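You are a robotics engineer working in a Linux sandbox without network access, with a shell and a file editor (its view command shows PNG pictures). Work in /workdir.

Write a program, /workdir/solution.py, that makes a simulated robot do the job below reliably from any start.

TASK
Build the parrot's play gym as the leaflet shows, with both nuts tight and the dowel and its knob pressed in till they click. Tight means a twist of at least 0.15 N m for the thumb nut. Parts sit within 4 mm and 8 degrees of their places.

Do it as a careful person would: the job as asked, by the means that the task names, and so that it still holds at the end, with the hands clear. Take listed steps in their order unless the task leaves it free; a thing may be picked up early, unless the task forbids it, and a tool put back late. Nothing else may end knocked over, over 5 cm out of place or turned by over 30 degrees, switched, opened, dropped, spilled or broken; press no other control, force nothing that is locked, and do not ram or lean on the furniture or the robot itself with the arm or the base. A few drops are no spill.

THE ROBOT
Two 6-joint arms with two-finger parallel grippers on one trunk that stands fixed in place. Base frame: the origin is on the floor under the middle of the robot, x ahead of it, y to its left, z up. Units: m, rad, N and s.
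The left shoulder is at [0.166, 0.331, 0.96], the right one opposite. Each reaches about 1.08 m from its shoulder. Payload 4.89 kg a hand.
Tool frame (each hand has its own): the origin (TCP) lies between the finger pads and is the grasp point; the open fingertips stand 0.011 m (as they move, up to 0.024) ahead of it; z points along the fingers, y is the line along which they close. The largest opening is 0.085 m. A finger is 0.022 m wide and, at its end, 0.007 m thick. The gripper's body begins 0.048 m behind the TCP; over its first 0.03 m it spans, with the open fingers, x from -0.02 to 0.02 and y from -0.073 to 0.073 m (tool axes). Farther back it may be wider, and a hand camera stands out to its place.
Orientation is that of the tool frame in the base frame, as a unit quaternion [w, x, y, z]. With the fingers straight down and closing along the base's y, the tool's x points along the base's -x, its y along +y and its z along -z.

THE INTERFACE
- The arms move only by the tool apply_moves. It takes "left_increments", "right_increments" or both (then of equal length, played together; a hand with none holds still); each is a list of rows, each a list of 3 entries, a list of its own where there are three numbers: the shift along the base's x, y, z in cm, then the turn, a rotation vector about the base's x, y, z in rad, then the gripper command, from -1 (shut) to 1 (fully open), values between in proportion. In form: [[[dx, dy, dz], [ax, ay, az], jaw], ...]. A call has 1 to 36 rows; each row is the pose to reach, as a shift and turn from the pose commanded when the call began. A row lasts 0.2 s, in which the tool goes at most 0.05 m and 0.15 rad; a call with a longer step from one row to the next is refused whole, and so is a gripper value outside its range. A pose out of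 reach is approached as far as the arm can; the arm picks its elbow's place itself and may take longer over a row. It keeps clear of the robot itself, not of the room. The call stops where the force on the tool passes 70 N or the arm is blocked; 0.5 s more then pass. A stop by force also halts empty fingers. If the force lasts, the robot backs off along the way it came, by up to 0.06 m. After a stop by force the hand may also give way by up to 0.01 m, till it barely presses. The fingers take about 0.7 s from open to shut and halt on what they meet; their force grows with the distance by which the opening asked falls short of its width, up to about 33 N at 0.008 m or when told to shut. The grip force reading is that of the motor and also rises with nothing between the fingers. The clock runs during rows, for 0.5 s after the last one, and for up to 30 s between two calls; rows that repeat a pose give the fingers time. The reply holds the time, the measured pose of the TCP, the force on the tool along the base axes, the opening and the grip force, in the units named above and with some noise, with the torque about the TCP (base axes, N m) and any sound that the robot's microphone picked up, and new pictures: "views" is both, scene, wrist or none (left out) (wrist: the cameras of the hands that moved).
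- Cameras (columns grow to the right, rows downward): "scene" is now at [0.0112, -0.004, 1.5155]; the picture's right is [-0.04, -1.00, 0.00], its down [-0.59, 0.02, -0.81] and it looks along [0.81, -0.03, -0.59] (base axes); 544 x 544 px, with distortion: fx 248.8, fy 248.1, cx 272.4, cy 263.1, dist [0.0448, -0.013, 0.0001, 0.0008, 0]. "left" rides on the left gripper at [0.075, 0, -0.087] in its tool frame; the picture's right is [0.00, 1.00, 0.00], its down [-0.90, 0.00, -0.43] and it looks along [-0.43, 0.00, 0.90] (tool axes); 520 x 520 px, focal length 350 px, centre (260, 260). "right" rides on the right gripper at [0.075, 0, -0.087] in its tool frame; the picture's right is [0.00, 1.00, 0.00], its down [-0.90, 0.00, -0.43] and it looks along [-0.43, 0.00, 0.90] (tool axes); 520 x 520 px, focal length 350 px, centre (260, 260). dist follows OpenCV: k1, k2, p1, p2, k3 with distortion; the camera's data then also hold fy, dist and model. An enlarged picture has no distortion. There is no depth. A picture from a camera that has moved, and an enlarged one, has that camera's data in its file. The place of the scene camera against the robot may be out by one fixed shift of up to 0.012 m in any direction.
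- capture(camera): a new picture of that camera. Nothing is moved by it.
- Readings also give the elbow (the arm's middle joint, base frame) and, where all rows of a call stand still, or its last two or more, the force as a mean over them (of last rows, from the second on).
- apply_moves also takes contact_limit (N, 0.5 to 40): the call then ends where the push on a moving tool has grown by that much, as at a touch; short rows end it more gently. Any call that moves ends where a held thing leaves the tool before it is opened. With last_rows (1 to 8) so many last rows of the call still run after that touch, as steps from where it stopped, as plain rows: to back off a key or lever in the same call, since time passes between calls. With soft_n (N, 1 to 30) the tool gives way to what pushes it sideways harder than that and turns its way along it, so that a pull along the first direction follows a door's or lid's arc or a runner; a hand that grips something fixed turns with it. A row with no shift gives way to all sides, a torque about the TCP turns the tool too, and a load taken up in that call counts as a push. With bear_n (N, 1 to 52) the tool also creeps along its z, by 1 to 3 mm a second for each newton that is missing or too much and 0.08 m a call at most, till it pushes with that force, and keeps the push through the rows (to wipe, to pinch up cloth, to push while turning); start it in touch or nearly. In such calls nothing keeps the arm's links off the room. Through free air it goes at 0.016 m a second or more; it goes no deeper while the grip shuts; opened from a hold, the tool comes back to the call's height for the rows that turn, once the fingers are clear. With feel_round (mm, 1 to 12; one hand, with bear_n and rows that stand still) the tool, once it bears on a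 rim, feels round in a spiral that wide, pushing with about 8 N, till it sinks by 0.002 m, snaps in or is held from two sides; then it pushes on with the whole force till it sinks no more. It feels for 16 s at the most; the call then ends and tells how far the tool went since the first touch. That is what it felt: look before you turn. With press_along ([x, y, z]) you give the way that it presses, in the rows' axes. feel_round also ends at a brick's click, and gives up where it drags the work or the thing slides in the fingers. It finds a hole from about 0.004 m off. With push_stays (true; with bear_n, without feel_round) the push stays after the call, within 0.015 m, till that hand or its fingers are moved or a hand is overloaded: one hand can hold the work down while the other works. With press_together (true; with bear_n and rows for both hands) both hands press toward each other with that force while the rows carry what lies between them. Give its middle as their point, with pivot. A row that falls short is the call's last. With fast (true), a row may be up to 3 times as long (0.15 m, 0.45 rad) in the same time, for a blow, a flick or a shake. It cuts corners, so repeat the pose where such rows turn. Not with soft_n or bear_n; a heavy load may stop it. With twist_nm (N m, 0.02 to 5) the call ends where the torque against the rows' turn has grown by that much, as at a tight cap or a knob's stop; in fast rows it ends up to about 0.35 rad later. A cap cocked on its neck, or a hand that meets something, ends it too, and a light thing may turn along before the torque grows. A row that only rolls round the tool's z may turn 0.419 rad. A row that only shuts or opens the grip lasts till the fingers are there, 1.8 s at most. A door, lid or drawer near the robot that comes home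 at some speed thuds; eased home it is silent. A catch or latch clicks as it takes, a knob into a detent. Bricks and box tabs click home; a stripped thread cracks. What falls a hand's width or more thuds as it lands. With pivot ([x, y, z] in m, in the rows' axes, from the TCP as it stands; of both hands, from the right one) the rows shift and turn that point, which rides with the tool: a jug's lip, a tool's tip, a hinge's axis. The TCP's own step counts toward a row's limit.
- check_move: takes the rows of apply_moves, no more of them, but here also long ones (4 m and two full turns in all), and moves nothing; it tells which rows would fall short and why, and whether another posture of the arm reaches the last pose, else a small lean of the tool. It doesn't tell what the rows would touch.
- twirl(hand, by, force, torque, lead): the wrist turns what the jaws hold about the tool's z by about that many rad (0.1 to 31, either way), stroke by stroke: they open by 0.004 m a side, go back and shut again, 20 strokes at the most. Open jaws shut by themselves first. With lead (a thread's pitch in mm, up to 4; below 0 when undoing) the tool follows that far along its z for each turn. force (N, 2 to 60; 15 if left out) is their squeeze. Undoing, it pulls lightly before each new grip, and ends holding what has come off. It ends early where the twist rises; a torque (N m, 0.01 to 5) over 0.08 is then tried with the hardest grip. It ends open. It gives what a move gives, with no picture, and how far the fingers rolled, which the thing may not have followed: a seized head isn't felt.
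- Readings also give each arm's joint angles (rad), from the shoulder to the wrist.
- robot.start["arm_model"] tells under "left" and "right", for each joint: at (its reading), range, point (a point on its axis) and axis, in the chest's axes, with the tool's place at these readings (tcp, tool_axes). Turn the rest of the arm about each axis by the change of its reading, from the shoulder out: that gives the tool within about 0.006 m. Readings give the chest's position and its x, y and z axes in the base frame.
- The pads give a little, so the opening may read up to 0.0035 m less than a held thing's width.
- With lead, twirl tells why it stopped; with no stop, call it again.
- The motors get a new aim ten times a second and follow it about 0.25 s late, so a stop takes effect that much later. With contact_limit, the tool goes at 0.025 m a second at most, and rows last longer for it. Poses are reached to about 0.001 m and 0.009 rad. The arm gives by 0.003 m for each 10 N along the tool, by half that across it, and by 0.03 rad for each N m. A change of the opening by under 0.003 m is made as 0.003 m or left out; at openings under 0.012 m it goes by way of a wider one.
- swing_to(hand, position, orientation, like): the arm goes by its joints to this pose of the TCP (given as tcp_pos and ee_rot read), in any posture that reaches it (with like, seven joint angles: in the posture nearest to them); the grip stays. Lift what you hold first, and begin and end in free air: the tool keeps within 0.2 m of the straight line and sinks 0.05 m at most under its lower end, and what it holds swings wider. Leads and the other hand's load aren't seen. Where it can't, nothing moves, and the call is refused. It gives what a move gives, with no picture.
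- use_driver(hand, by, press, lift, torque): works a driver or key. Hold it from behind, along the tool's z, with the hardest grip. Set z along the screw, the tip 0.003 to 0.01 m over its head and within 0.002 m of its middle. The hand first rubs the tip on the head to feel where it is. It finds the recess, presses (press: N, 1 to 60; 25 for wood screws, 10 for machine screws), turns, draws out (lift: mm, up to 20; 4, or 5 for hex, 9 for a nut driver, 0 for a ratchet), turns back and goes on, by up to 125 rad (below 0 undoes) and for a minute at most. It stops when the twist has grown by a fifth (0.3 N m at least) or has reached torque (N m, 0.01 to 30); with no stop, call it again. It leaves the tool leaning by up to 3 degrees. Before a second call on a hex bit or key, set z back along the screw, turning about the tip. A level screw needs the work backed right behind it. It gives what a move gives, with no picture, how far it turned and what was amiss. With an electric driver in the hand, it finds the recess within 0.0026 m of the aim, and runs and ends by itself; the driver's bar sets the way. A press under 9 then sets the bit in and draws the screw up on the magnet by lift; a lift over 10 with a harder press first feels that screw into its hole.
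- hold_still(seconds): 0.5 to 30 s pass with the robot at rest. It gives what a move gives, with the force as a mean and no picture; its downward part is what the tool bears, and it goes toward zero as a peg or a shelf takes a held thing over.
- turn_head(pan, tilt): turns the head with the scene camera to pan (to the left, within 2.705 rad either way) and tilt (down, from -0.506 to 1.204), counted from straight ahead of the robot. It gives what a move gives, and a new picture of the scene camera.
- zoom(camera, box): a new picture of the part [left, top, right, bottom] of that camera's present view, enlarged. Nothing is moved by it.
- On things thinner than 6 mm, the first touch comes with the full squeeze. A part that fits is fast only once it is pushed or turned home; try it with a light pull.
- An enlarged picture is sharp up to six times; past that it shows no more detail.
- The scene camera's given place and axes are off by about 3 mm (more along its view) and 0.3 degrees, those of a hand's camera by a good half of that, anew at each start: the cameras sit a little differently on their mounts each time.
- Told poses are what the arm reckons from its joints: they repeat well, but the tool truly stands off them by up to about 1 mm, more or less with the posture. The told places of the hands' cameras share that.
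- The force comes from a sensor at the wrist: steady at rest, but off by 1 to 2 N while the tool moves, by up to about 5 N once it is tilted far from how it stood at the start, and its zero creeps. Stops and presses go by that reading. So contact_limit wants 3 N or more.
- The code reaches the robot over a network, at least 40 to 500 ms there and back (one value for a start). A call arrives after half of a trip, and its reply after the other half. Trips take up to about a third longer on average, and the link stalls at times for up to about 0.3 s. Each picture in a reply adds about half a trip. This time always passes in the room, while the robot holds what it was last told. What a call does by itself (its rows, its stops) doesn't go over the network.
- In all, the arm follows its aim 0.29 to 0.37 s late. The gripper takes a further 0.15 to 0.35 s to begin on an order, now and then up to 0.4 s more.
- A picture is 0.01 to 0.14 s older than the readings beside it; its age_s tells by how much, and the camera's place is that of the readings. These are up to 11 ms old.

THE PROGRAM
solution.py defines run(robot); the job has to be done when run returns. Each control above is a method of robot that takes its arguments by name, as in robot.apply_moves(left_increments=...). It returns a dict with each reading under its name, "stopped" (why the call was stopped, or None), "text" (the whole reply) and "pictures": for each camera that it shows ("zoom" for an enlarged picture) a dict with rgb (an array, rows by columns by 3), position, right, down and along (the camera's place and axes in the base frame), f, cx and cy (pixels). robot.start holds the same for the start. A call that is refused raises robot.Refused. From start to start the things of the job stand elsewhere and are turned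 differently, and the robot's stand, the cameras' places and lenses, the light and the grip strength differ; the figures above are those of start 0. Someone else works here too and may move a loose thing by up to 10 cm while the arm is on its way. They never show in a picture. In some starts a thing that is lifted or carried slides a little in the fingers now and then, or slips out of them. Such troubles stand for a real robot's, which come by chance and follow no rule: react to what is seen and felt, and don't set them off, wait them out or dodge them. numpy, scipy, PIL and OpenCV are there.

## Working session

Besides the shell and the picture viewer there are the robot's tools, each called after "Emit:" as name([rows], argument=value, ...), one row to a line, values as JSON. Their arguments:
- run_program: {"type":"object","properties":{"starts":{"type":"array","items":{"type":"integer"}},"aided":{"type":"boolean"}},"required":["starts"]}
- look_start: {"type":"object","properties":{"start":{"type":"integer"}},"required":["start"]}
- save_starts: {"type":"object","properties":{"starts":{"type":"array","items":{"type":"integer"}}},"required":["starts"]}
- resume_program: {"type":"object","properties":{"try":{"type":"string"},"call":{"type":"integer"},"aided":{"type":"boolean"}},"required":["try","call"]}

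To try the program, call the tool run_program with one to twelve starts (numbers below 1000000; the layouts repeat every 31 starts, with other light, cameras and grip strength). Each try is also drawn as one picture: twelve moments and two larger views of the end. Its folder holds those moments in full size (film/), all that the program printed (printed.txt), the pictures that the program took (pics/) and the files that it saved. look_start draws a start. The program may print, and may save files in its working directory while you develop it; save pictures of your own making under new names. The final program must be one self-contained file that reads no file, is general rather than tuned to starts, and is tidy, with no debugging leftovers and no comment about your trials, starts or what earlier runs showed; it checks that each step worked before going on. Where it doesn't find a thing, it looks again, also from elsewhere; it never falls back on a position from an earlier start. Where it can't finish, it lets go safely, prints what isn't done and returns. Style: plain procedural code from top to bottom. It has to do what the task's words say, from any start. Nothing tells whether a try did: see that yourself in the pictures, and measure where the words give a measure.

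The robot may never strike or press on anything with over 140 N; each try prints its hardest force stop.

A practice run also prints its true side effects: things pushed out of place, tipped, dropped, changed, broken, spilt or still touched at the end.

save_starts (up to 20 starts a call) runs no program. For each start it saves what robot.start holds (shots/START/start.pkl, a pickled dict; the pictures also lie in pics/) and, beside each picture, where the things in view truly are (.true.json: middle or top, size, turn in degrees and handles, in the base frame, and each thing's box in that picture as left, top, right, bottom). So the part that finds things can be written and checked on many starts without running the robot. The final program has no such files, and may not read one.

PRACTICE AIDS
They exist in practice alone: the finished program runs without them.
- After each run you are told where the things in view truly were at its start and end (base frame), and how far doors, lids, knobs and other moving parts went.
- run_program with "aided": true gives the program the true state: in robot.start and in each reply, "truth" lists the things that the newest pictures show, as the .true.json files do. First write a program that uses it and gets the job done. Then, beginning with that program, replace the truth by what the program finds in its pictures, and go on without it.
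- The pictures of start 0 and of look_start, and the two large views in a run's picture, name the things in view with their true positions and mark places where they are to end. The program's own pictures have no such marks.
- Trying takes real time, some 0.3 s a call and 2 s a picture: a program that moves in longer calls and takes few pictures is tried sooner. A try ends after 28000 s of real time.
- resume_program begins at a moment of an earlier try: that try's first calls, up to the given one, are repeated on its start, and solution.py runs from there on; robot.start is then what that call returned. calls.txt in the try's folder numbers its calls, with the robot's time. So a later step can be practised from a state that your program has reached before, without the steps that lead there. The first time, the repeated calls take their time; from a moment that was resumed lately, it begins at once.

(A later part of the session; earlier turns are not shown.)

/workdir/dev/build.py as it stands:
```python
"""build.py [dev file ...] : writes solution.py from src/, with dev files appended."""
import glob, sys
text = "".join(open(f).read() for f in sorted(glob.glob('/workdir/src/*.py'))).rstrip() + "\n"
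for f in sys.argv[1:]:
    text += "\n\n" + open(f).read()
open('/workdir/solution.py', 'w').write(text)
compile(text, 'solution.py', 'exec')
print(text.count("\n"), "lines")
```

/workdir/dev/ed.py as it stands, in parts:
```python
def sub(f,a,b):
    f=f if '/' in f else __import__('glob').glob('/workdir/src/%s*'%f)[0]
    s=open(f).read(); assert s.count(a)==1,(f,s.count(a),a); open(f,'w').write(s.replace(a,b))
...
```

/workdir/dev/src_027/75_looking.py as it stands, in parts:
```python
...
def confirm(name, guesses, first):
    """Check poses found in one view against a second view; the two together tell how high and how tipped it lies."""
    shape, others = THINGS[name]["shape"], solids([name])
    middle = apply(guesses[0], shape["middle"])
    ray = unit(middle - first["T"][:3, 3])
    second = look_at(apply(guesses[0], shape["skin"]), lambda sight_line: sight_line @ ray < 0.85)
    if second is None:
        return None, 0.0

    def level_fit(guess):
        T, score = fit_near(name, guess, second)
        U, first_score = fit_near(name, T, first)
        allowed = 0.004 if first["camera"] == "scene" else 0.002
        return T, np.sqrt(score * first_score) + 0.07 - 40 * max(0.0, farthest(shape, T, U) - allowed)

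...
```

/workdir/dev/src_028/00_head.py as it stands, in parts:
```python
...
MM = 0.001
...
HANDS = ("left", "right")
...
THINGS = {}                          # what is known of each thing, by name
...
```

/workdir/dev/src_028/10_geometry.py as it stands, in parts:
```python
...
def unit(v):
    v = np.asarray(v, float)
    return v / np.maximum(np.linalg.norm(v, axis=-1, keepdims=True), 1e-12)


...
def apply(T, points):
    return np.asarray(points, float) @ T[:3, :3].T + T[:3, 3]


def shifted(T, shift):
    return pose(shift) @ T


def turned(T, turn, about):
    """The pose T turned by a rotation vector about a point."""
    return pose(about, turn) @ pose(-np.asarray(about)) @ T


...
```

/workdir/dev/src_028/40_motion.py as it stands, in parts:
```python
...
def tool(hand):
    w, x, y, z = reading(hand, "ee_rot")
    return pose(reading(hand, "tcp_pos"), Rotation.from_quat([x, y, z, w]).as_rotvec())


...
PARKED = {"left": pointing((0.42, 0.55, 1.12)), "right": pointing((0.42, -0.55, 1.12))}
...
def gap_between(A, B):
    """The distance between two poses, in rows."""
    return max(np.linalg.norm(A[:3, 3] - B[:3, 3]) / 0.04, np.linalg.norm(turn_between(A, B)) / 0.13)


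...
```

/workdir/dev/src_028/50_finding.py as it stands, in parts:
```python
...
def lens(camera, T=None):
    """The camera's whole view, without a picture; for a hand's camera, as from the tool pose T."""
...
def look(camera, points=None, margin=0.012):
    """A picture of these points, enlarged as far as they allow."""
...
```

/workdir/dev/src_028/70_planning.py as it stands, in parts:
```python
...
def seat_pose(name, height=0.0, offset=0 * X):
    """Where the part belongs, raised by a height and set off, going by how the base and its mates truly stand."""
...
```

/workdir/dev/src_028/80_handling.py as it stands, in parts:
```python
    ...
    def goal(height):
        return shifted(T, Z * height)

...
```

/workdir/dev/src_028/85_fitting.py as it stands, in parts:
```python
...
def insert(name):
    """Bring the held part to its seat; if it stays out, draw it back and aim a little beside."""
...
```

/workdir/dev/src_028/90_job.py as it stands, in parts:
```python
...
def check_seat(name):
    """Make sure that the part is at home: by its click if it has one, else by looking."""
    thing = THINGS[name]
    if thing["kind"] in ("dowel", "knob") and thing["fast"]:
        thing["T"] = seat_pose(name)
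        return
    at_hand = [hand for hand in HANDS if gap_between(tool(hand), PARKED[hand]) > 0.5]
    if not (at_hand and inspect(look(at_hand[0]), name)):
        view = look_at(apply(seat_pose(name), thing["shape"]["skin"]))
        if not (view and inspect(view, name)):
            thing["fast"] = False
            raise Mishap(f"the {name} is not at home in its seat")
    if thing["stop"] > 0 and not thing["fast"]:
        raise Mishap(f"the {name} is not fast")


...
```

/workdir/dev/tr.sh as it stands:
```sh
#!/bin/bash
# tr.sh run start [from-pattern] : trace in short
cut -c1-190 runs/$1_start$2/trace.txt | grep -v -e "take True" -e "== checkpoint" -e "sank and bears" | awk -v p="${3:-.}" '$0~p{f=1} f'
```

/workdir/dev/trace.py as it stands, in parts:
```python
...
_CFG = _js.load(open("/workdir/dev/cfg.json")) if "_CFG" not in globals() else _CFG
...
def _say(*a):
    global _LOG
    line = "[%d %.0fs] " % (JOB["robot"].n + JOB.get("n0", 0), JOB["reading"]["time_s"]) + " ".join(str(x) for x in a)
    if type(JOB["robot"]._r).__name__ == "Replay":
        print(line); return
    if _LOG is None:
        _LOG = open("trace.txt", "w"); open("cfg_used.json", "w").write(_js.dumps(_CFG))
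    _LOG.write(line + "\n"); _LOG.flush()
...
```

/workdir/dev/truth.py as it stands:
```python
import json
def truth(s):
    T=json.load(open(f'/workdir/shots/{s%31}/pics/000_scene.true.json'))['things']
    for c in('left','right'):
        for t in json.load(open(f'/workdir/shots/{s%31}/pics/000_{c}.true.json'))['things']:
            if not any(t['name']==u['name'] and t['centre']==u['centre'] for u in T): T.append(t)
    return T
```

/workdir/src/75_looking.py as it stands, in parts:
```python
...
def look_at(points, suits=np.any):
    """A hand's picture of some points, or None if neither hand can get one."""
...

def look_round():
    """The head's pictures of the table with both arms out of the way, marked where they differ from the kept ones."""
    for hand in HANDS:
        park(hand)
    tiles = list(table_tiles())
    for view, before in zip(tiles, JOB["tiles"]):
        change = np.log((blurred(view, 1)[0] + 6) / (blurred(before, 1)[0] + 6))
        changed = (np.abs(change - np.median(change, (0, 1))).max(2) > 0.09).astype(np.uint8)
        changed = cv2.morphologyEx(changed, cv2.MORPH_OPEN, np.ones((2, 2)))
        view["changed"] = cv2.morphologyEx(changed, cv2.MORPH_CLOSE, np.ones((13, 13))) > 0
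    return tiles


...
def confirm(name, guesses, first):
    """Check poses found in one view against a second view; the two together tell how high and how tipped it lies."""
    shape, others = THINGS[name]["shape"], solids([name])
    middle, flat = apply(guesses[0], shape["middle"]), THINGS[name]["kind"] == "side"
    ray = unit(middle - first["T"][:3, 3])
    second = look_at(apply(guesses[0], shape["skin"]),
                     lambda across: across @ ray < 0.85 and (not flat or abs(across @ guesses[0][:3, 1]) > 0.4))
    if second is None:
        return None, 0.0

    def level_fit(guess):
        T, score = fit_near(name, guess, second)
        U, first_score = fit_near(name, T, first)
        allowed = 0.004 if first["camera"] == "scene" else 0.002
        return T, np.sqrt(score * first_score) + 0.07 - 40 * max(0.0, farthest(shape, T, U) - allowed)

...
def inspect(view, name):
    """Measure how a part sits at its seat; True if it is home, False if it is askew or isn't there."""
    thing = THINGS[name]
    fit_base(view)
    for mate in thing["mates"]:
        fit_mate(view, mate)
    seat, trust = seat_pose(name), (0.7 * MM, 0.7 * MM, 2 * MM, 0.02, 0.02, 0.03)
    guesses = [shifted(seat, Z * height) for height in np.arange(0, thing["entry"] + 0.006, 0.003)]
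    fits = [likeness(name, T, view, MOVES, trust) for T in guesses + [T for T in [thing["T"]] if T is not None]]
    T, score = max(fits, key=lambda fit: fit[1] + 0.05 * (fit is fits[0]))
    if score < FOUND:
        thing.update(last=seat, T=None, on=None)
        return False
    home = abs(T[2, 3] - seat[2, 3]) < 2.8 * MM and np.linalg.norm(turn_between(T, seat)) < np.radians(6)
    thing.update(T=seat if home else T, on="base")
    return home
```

```bash
cd /workdir && python - <<'E'
import sys; sys.path.insert(0,'dev')
from ed import *
sub('75','''def look_round():''','''def telling(name, T, ray):
    """Whether a look along the ray tells how the part is tipped: a flat one has to show its face."""
    return THINGS[name]["kind"] != "side" or abs(ray @ T[:3, 1]) > 0.45


def look_round():''')
sub('75','''    middle, flat = apply(guesses[0], shape["middle"]), THINGS[name]["kind"] == "side"
    ray = unit(middle - first["T"][:3, 3])
    second = look_at(apply(guesses[0], shape["skin"]),
                     lambda across: across @ ray < 0.85 and (not flat or abs(across @ guesses[0][:3, 1]) > 0.4))
''','''    middle = apply(guesses[0], shape["middle"])
    ray = unit(middle - first["T"][:3, 3])
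    second = look_at(apply(guesses[0], shape["skin"]), lambda way: way @ ray < 0.85 and telling(name, guesses[0], way))
''')
sub('75','''    guesses = [shifted(seat, Z * height) for height in np.arange(0, thing["entry"] + 0.006, 0.003)]
''','''    guesses = [shifted(seat, Z * height) for height in np.arange(0, thing["entry"] + 0.006, 0.003)]
    if thing["kind"] == "side":                      # it can jam with one end of its tab on the slot's rim
        guesses += [turned(seat, angle * seat[:3, 1], apply(seat, 0.04 * np.sign(angle) * X))
                    for angle in (-0.15, -0.1, -0.05, 0.05, 0.1, 0.15)]
''')
sub('90','''    at_hand = [hand for hand in HANDS if gap_between(tool(hand), PARKED[hand]) > 0.5]
    if not (at_hand and inspect(look(at_hand[0]), name)):
        view = look_at(apply(seat_pose(name), thing["shape"]["skin"]))
''','''    seat = seat_pose(name)
    at_hand = [hand for hand in HANDS if gap_between(tool(hand), PARKED[hand]) > 0.5
               and telling(name, seat, unit((seat - lens(hand)["T"])[:3, 3]))]
    if not (at_hand and inspect(look(at_hand[0]), name)):
        view = look_at(apply(seat, thing["shape"]["skin"]), functools.partial(telling, name, seat))
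''')
E
grep -n "def turned" -A8 src/10_geometry.py; grep -n "def seat_pose" -A22 src/70_planning.py src/60_survey.py src/40_motion.py
```

```text
43:def turned(T, turn, about):
44-    """The pose T turned by a rotation vector about a point."""
45-    return pose(about, turn) @ pose(-np.asarray(about)) @ T
46-
47-
48-def turn_between(A, B):
49-    return Rotation.from_matrix(B[:3, :3] @ A[:3, :3].T).as_rotvec()
50-
51-
src/70_planning.py:183:def seat_pose(name, height=0.0, offset=0 * X):
src/70_planning.py-184-    """Where the part belongs, raised by a height and set off, going by how the base and its mates truly stand."""
src/70_planning.py-185-    thing, base = THINGS[name], THINGS["base"]["T"]
src/70_planning.py-186-    T = base @ shifted(thing["seat"], Z * height + offset)
src/70_planning.py-187-    mates = [THINGS[mate] for mate in thing["mates"]]
src/70_planning.py-188-    if not mates or not all(mate["done"] for mate in mates):
src/70_planning.py-189-        return T
src/70_planning.py-190-    anchors = [(thing["seat"][0, 3], mate["seat"][1, 3], thing["seat"][2, 3] + height) for mate in mates]
src/70_planning.py-191-    found = np.array([apply(mate["T"] @ inverse(mate["seat"]), anchor) for mate, anchor in zip(mates, anchors)])
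src/70_planning.py-192-    yaw = np.degrees(np.arctan2(*(found[0] - found[-1])[1::-1])) - 90 if len(mates) > 1 else heading(T)
src/70_planning.py-193-    return pose([*found.mean(0)[:2], T[2, 3]] + offset) @ spin(Z, yaw)
src/70_planning.py-194-
src/70_planning.py-195-
src/70_planning.py-196-def best_first(places, bound):
src/70_planning.py-197-    """The most promising of the sites in turn, going by a bound on their cost that rises as grips are ruled out."""
src/70_planning.py-198-    places = list(places)
src/70_planning.py-199-    for _ in range(min(30, len(places))):
src/70_planning.py-200-        place = places.pop(np.argmin([bound(place) for place in places]))
src/70_planning.py-201-        if bound(place) == np.inf:
src/70_planning.py-202-            return
src/70_planning.py-203-        yield place
src/70_planning.py-204-
src/70_planning.py-205-
```

```bash
cd /workdir && cat >> dev/t_steps.py <<'E'

_work_in0 = work_in
def work_in(hand, name, goal):
    th = THINGS[name]; off = _CFG.get("offset", {}).get(th["kind"])
    if off is None or th.get("set off"): return _work_in0(hand, name, goal)
    th["set off"] = True
    off = np.array(off) * MM * (-1 if "left" in name else 1)
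    _say("OFFSET", name, off)
    return _work_in0(hand, name, lambda h: shifted(goal(h), off))
E
echo '{"offset":{"side":[3.0,0,0]}}' > dev/cfg.json && python dev/build.py dev/rec.py dev/trace.py dev/t_steps.py && OMP_NUM_THREADS=1 timeout 500 python dev/dry.py 3 2>&1 | tail -30
```

```text
2743 lines
3 (874.0 48.0 740.0 y-4.0 l0.0) 91s ['remote 0.968 [-0.01 -0.07  0.  ]', '45s', 'stage perch 4.2', 'stage left nut 5.2', 'stage blue rung 3.2']
```

Emit:
run_program(starts=[70,71,72,73,74,75], aided=true)

```text
start 70: the program ran to its end; ended at 1751 s after 620 calls; force stops 0; side effects: none; picture: runs/029_start70/film.png
truly, at the start (base frame, m): play gym base middle [0.874, 0.046, 0.752], turned -88.0 degrees; perch post middle [0.88, 0.448, 0.841], turned -91.0 degrees; perch post middle [0.955, 0.446, 0.841], turned -91.0 degrees; long perch middle [0.717, 0.121, 0.749], turned -89.0 degrees; ladder side middle [0.914, 0.391, 0.814], turned -91.0 degrees; ladder side middle [0.912, 0.337, 0.814], turned -91.0 degrees; red rung middle [0.755, 0.524, 0.749], turned 50.0 degrees; yellow rung middle [0.773, 0.368, 0.749], turned 128.0 degrees; green rung middle [1.041, 0.324, 0.749], turned -64.0 degrees; blue rung middle [0.673, 0.433, 0.749], turned 96.0 degrees; blue chew block middle [1.035, -0.13, 0.749], turned 123.0 degrees; orange chew wheel middle [0.666, -0.217, 0.748], turned -18.0 degrees; purple chew block middle [0.656, -0.145, 0.749], turned -73.0 degrees; yellow chew wheel middle [0.745, -0.232, 0.748], turned 66.0 degrees; red chew block middle [1.029, -0.196, 0.749], turned 137.0 degrees; feed cup middle [0.852, -0.211, 0.758], turned 106.0 degrees
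truly, at the end (base frame, m): play gym base middle [0.873, 0.046, 0.752], turned -88.0 degrees; perch post middle [0.945, -0.086, 0.845], turned -89.0 degrees; perch post middle [0.937, 0.183, 0.845], turned -89.0 degrees; long perch middle [0.941, 0.048, 0.924], turned -88.0 degrees; ladder side middle [0.844, 0.087, 0.817], turned -88.0 degrees; ladder side middle [0.842, 0.153, 0.817], turned -88.0 degrees; red rung middle [0.795, 0.119, 0.798], turned -88.0 degrees; yellow rung middle [0.828, 0.12, 0.824], turned 92.0 degrees; green rung middle [0.86, 0.12, 0.85], turned -88.0 degrees; blue rung middle [0.892, 0.123, 0.876], turned -88.0 degrees; blue chew block middle [0.834, 0.006, 0.78], turned -178.0 degrees; orange chew wheel middle [0.834, 0.006, 0.797], turned -19.0 degrees; purple chew block middle [0.834, 0.007, 0.814], turned -148.0 degrees; yellow chew wheel middle [0.834, 0.006, 0.831], turned 84.0 degrees; red chew block middle [0.834, 0.006, 0.848], turned 92.0 degrees; feed cup middle [0.883, -0.071, 0.774], turned 93.0 degrees
the red rung is not where it was
there is no grip for the green rung
The play gym is built.

start 71: the program ran to its end; ended at 1621 s after 640 calls; force stops 0; side effects: none; picture: runs/029_start71/film.png
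truly, at the start (base frame, m): play gym base middle [0.904, 0.083, 0.752], turned -89.0 degrees; perch post middle [0.869, 0.503, 0.841], turned -92.0 degrees; perch post middle [0.944, 0.5, 0.841], turned -92.0 degrees; long perch middle [0.717, 0.104, 0.749], turned -91.0 degrees; ladder side middle [0.901, 0.446, 0.814], turned -92.0 degrees; ladder side middle [0.899, 0.392, 0.814], turned -92.0 degrees; red rung middle [0.7, 0.321, 0.749], turned -11.0 degrees; yellow rung middle [0.674, 0.439, 0.749], turned 150.0 degrees; green rung middle [0.763, 0.413, 0.749], turned -80.0 degrees; blue rung middle [0.71, 0.596, 0.749], turned 125.0 degrees; blue chew block middle [0.637, 0.103, 0.749], turned 164.0 degrees; orange chew wheel middle [0.805, -0.237, 0.748], turned 91.0 degrees; purple chew block middle [0.762, -0.313, 0.749], turned -133.0 degrees; yellow chew wheel middle [0.979, -0.162, 0.748], turned -151.0 degrees; red chew block middle [0.658, -0.024, 0.749], turned -141.0 degrees; feed cup middle [1.074, -0.173, 0.758], turned -14.0 degrees
truly, at the end (base frame, m): play gym base middle [0.857, 0.093, 0.752], turned -89.0 degrees; perch post middle [0.928, -0.04, 0.845], turned -90.0 degrees; perch post middle [0.921, 0.23, 0.845], turned -90.0 degrees; long perch middle [0.925, 0.095, 0.924], turned -89.0 degrees; ladder side middle [0.829, 0.134, 0.817], turned -89.0 degrees; ladder side middle [0.827, 0.201, 0.817], turned -89.0 degrees; red rung middle [0.781, 0.167, 0.798], turned -89.0 degrees; yellow rung middle [0.813, 0.167, 0.824], turned 91.0 degrees; green rung middle [0.844, 0.168, 0.85], turned 91.0 degrees; blue rung middle [0.876, 0.17, 0.876], turned 91.0 degrees; blue chew block middle [0.817, 0.054, 0.78], turned -178.0 degrees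; orange chew wheel middle [0.817, 0.055, 0.797], turned 92.0 degrees; purple chew block middle [0.817, 0.055, 0.814], turned -88.0 degrees; yellow chew wheel middle [0.817, 0.055, 0.831], turned -158.0 degrees; red chew block middle [0.816, 0.054, 0.848], turned -89.0 degrees; feed cup middle [0.798, -0.027, 0.774], turned -16.0 degrees
The play gym is built.

start 72: the program ran to its end; ended at 1903 s after 688 calls; force stops 0; side effects: gym knob on the floor; picture: runs/029_start72/film.png
truly, at the start (base frame, m): play gym base middle [0.836, 0.065, 0.752], turned -92.0 degrees; perch post middle [0.918, 0.43, 0.841], turned -97.0 degrees; perch post middle [0.992, 0.42, 0.841], turned -97.0 degrees; long perch middle [0.696, -0.031, 0.749], turned -91.0 degrees; ladder side middle [0.946, 0.37, 0.814], turned -97.0 degrees; ladder side middle [0.939, 0.316, 0.814], turned -97.0 degrees; red rung middle [0.682, 0.232, 0.749], turned -67.0 degrees; yellow rung middle [0.715, 0.483, 0.749], turned 1.0 degrees; green rung middle [0.933, 0.54, 0.749], turned -172.0 degrees; blue rung middle [0.729, 0.358, 0.749], turned -51.0 degrees; blue chew block middle [0.785, -0.422, 0.749], turned 145.0 degrees; orange chew wheel middle [0.752, -0.141, 0.748], turned 3.0 degrees; purple chew block middle [0.698, -0.415, 0.749], turned 4.0 degrees; yellow chew wheel middle [1.077, -0.221, 0.748], turned -130.0 degrees; red chew block middle [0.843, -0.334, 0.749], turned 71.0 degrees; feed cup middle [1.02, -0.37, 0.758], turned -145.0 degrees
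truly, at the end (base frame, m): play gym base middle [0.834, 0.065, 0.752], turned -91.0 degrees; perch post middle [0.899, -0.071, 0.844], turned -93.0 degrees; perch post middle [0.905, 0.199, 0.844], turned -92.0 degrees; long perch middle [0.902, 0.065, 0.924], turned -91.0 degrees; ladder side middle [0.808, 0.108, 0.817], turned -91.0 degrees; ladder side middle [0.809, 0.174, 0.817], turned -91.0 degrees; red rung middle [0.761, 0.143, 0.798], turned -91.0 degrees; yellow rung middle [0.792, 0.14, 0.824], turned -91.0 degrees; green rung middle [0.824, 0.141, 0.85], turned 89.0 degrees; blue rung middle [0.856, 0.141, 0.876], turned -91.0 degrees; blue chew block middle [0.792, 0.028, 0.78], turned -91.0 degrees; orange chew wheel middle [0.792, 0.028, 0.797], turned 20.0 degrees; purple chew block middle [0.792, 0.028, 0.814], turned -31.0 degrees; yellow chew wheel middle [0.792, 0.028, 0.831], turned -117.0 degrees; red chew block middle [0.792, 0.028, 0.848], turned 89.0 degrees; feed cup middle [1.02, -0.37, 0.758], turned -145.0 degrees
the right nut is not where it was
the green knob has slipped out of the fingers
the green knob is nowhere to be seen
the green knob is nowhere to be seen
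the green knob is nowhere to be seen
gave up green knob
Not built in: green knob, back cup, front cup

start 73: the program ran to its end; ended at 1812 s after 658 calls; force stops 0; side effects: none; picture: runs/029_start73/film.png
truly, at the start (base frame, m): play gym base middle [0.856, 0.081, 0.752], turned -90.0 degrees; perch post middle [0.902, 0.43, 0.841], turned -83.0 degrees; perch post middle [0.977, 0.44, 0.841], turned -83.0 degrees; long perch middle [0.693, 0.096, 0.749], turned -86.0 degrees; ladder side middle [0.944, 0.379, 0.814], turned -83.0 degrees; ladder side middle [0.951, 0.325, 0.814], turned -83.0 degrees; red rung middle [0.638, 0.259, 0.749], turned -94.0 degrees; yellow rung middle [0.812, 0.396, 0.749], turned 70.0 degrees; green rung middle [0.727, 0.295, 0.749], turned -18.0 degrees; blue rung middle [0.805, 0.578, 0.749], turned 111.0 degrees; blue chew block middle [0.914, -0.127, 0.749], turned -98.0 degrees; orange chew wheel middle [0.801, -0.29, 0.748], turned -1.0 degrees; purple chew block middle [0.693, -0.339, 0.749], turned 164.0 degrees; yellow chew wheel middle [0.841, -0.133, 0.748], turned -99.0 degrees; red chew block middle [0.717, -0.11, 0.749], turned -116.0 degrees; feed cup middle [0.783, -0.206, 0.758], turned -151.0 degrees
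truly, at the end (base frame, m): play gym base middle [0.85, 0.079, 0.752], turned -93.0 degrees; perch post middle [0.912, -0.059, 0.844], turned -94.0 degrees; perch post middle [0.925, 0.211, 0.844], turned -94.0 degrees; long perch middle [0.918, 0.076, 0.924], turned -93.0 degrees; ladder side middle [0.825, 0.123, 0.817], turned -93.0 degrees; ladder side middle [0.828, 0.188, 0.817], turned -93.0 degrees; red rung middle [0.779, 0.158, 0.798], turned 87.0 degrees; yellow rung middle [0.811, 0.156, 0.824], turned -93.0 degrees; green rung middle [0.843, 0.155, 0.85], turned -93.0 degrees; blue rung middle [0.875, 0.154, 0.876], turned -93.0 degrees; blue chew block middle [0.808, 0.043, 0.78], turned -93.0 degrees; orange chew wheel middle [0.808, 0.043, 0.797], turned -27.0 degrees; purple chew block middle [0.807, 0.043, 0.814], turned -153.0 degrees; yellow chew wheel middle [0.807, 0.043, 0.831], turned -85.0 degrees; red chew block middle [0.807, 0.043, 0.848], turned -93.0 degrees; feed cup middle [0.85, -0.039, 0.774], turned 177.0 degrees
the right ladder side is not at home in its seat
The play gym is built.

start 74: the program ran to its end; ended at 1649 s after 596 calls; force stops 0; side effects: none; picture: runs/029_start74/film.png
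truly, at the start (base frame, m): play gym base middle [0.851, 0.122, 0.752], turned -87.0 degrees; perch post middle [0.908, 0.502, 0.841], turned -103.0 degrees; perch post middle [0.981, 0.484, 0.841], turned -103.0 degrees; long perch middle [0.653, 0.102, 0.749], turned -89.0 degrees; ladder side middle [0.93, 0.439, 0.814], turned -103.0 degrees; ladder side middle [0.917, 0.386, 0.814], turned -103.0 degrees; red rung middle [0.716, 0.359, 0.749], turned 131.0 degrees; yellow rung middle [0.737, 0.612, 0.749], turned -18.0 degrees; green rung middle [0.711, 0.104, 0.749], turned -94.0 degrees; blue rung middle [0.73, 0.529, 0.749], turned -158.0 degrees; blue chew block middle [1.092, -0.233, 0.749], turned 152.0 degrees; orange chew wheel middle [0.652, -0.094, 0.748], turned -116.0 degrees; purple chew block middle [0.705, -0.174, 0.749], turned -133.0 degrees; yellow chew wheel middle [0.799, -0.394, 0.748], turned -61.0 degrees; red chew block middle [0.755, -0.081, 0.749], turned -13.0 degrees; feed cup middle [1.006, -0.131, 0.758], turned 137.0 degrees
truly, at the end (base frame, m): play gym base middle [0.851, 0.122, 0.752], turned -87.0 degrees; perch post middle [0.927, -0.009, 0.844], turned -88.0 degrees; perch post middle [0.911, 0.26, 0.844], turned -88.0 degrees; long perch middle [0.919, 0.126, 0.924], turned -86.0 degrees; ladder side middle [0.821, 0.162, 0.817], turned -87.0 degrees; ladder side middle [0.818, 0.228, 0.817], turned -86.0 degrees; red rung middle [0.772, 0.193, 0.798], turned 93.0 degrees; yellow rung middle [0.804, 0.194, 0.824], turned -87.0 degrees; green rung middle [0.835, 0.196, 0.85], turned -87.0 degrees; blue rung middle [0.868, 0.199, 0.876], turned 93.0 degrees; blue chew block middle [0.813, 0.081, 0.78], turned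 -177.0 degrees; orange chew wheel middle [0.813, 0.081, 0.797], turned -85.0 degrees; purple chew block middle [0.813, 0.081, 0.814], turned -146.0 degrees; yellow chew wheel middle [0.813, 0.081, 0.831], turned -30.0 degrees; red chew block middle [0.813, 0.081, 0.848], turned 4.0 degrees; feed cup middle [0.796, 0.0, 0.774], turned 151.0 degrees
The play gym is built.

start 75: the program ran to its end; ended at 1522 s after 644 calls; force stops 0; side effects: none; picture: runs/029_start75/film.png
truly, at the start (base frame, m): play gym base middle [0.855, 0.081, 0.752], turned -88.0 degrees; perch post middle [0.857, 0.447, 0.841], turned -84.0 degrees; perch post middle [0.932, 0.455, 0.841], turned -84.0 degrees; long perch middle [0.702, 0.002, 0.749], turned 82.0 degrees; ladder side middle [0.898, 0.395, 0.814], turned -84.0 degrees; ladder side middle [0.903, 0.342, 0.814], turned -84.0 degrees; red rung middle [0.749, 0.33, 0.749], turned -112.0 degrees; yellow rung middle [0.631, 0.067, 0.749], turned -88.0 degrees; green rung middle [0.66, 0.4, 0.749], turned 73.0 degrees; blue rung middle [0.96, 0.524, 0.749], turned 7.0 degrees; blue chew block middle [0.751, -0.26, 0.749], turned -16.0 degrees; orange chew wheel middle [0.987, -0.425, 0.748], turned 13.0 degrees; purple chew block middle [0.649, -0.408, 0.749], turned 112.0 degrees; yellow chew wheel middle [0.934, -0.214, 0.748], turned 56.0 degrees; red chew block middle [0.789, -0.382, 0.749], turned -71.0 degrees; feed cup middle [0.844, -0.162, 0.758], turned -7.0 degrees
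truly, at the end (base frame, m): play gym base middle [0.855, 0.081, 0.752], turned -88.0 degrees; perch post middle [0.928, -0.052, 0.844], turned -89.0 degrees; perch post middle [0.918, 0.218, 0.844], turned -89.0 degrees; long perch middle [0.924, 0.083, 0.924], turned 92.0 degrees; ladder side middle [0.826, 0.122, 0.817], turned -88.0 degrees; ladder side middle [0.824, 0.187, 0.817], turned -88.0 degrees; red rung middle [0.778, 0.153, 0.798], turned 92.0 degrees; yellow rung middle [0.81, 0.154, 0.824], turned -88.0 degrees; green rung middle [0.842, 0.154, 0.85], turned -88.0 degrees; blue rung middle [0.873, 0.157, 0.876], turned 92.0 degrees; blue chew block middle [0.816, 0.041, 0.78], turned 92.0 degrees; orange chew wheel middle [0.816, 0.041, 0.797], turned 25.0 degrees; purple chew block middle [0.816, 0.041, 0.814], turned 152.0 degrees; yellow chew wheel middle [0.816, 0.041, 0.831], turned 66.0 degrees; red chew block middle [0.816, 0.041, 0.848], turned -88.0 degrees; feed cup middle [0.797, -0.039, 0.774], turned 13.0 degrees
The play gym is built.
```

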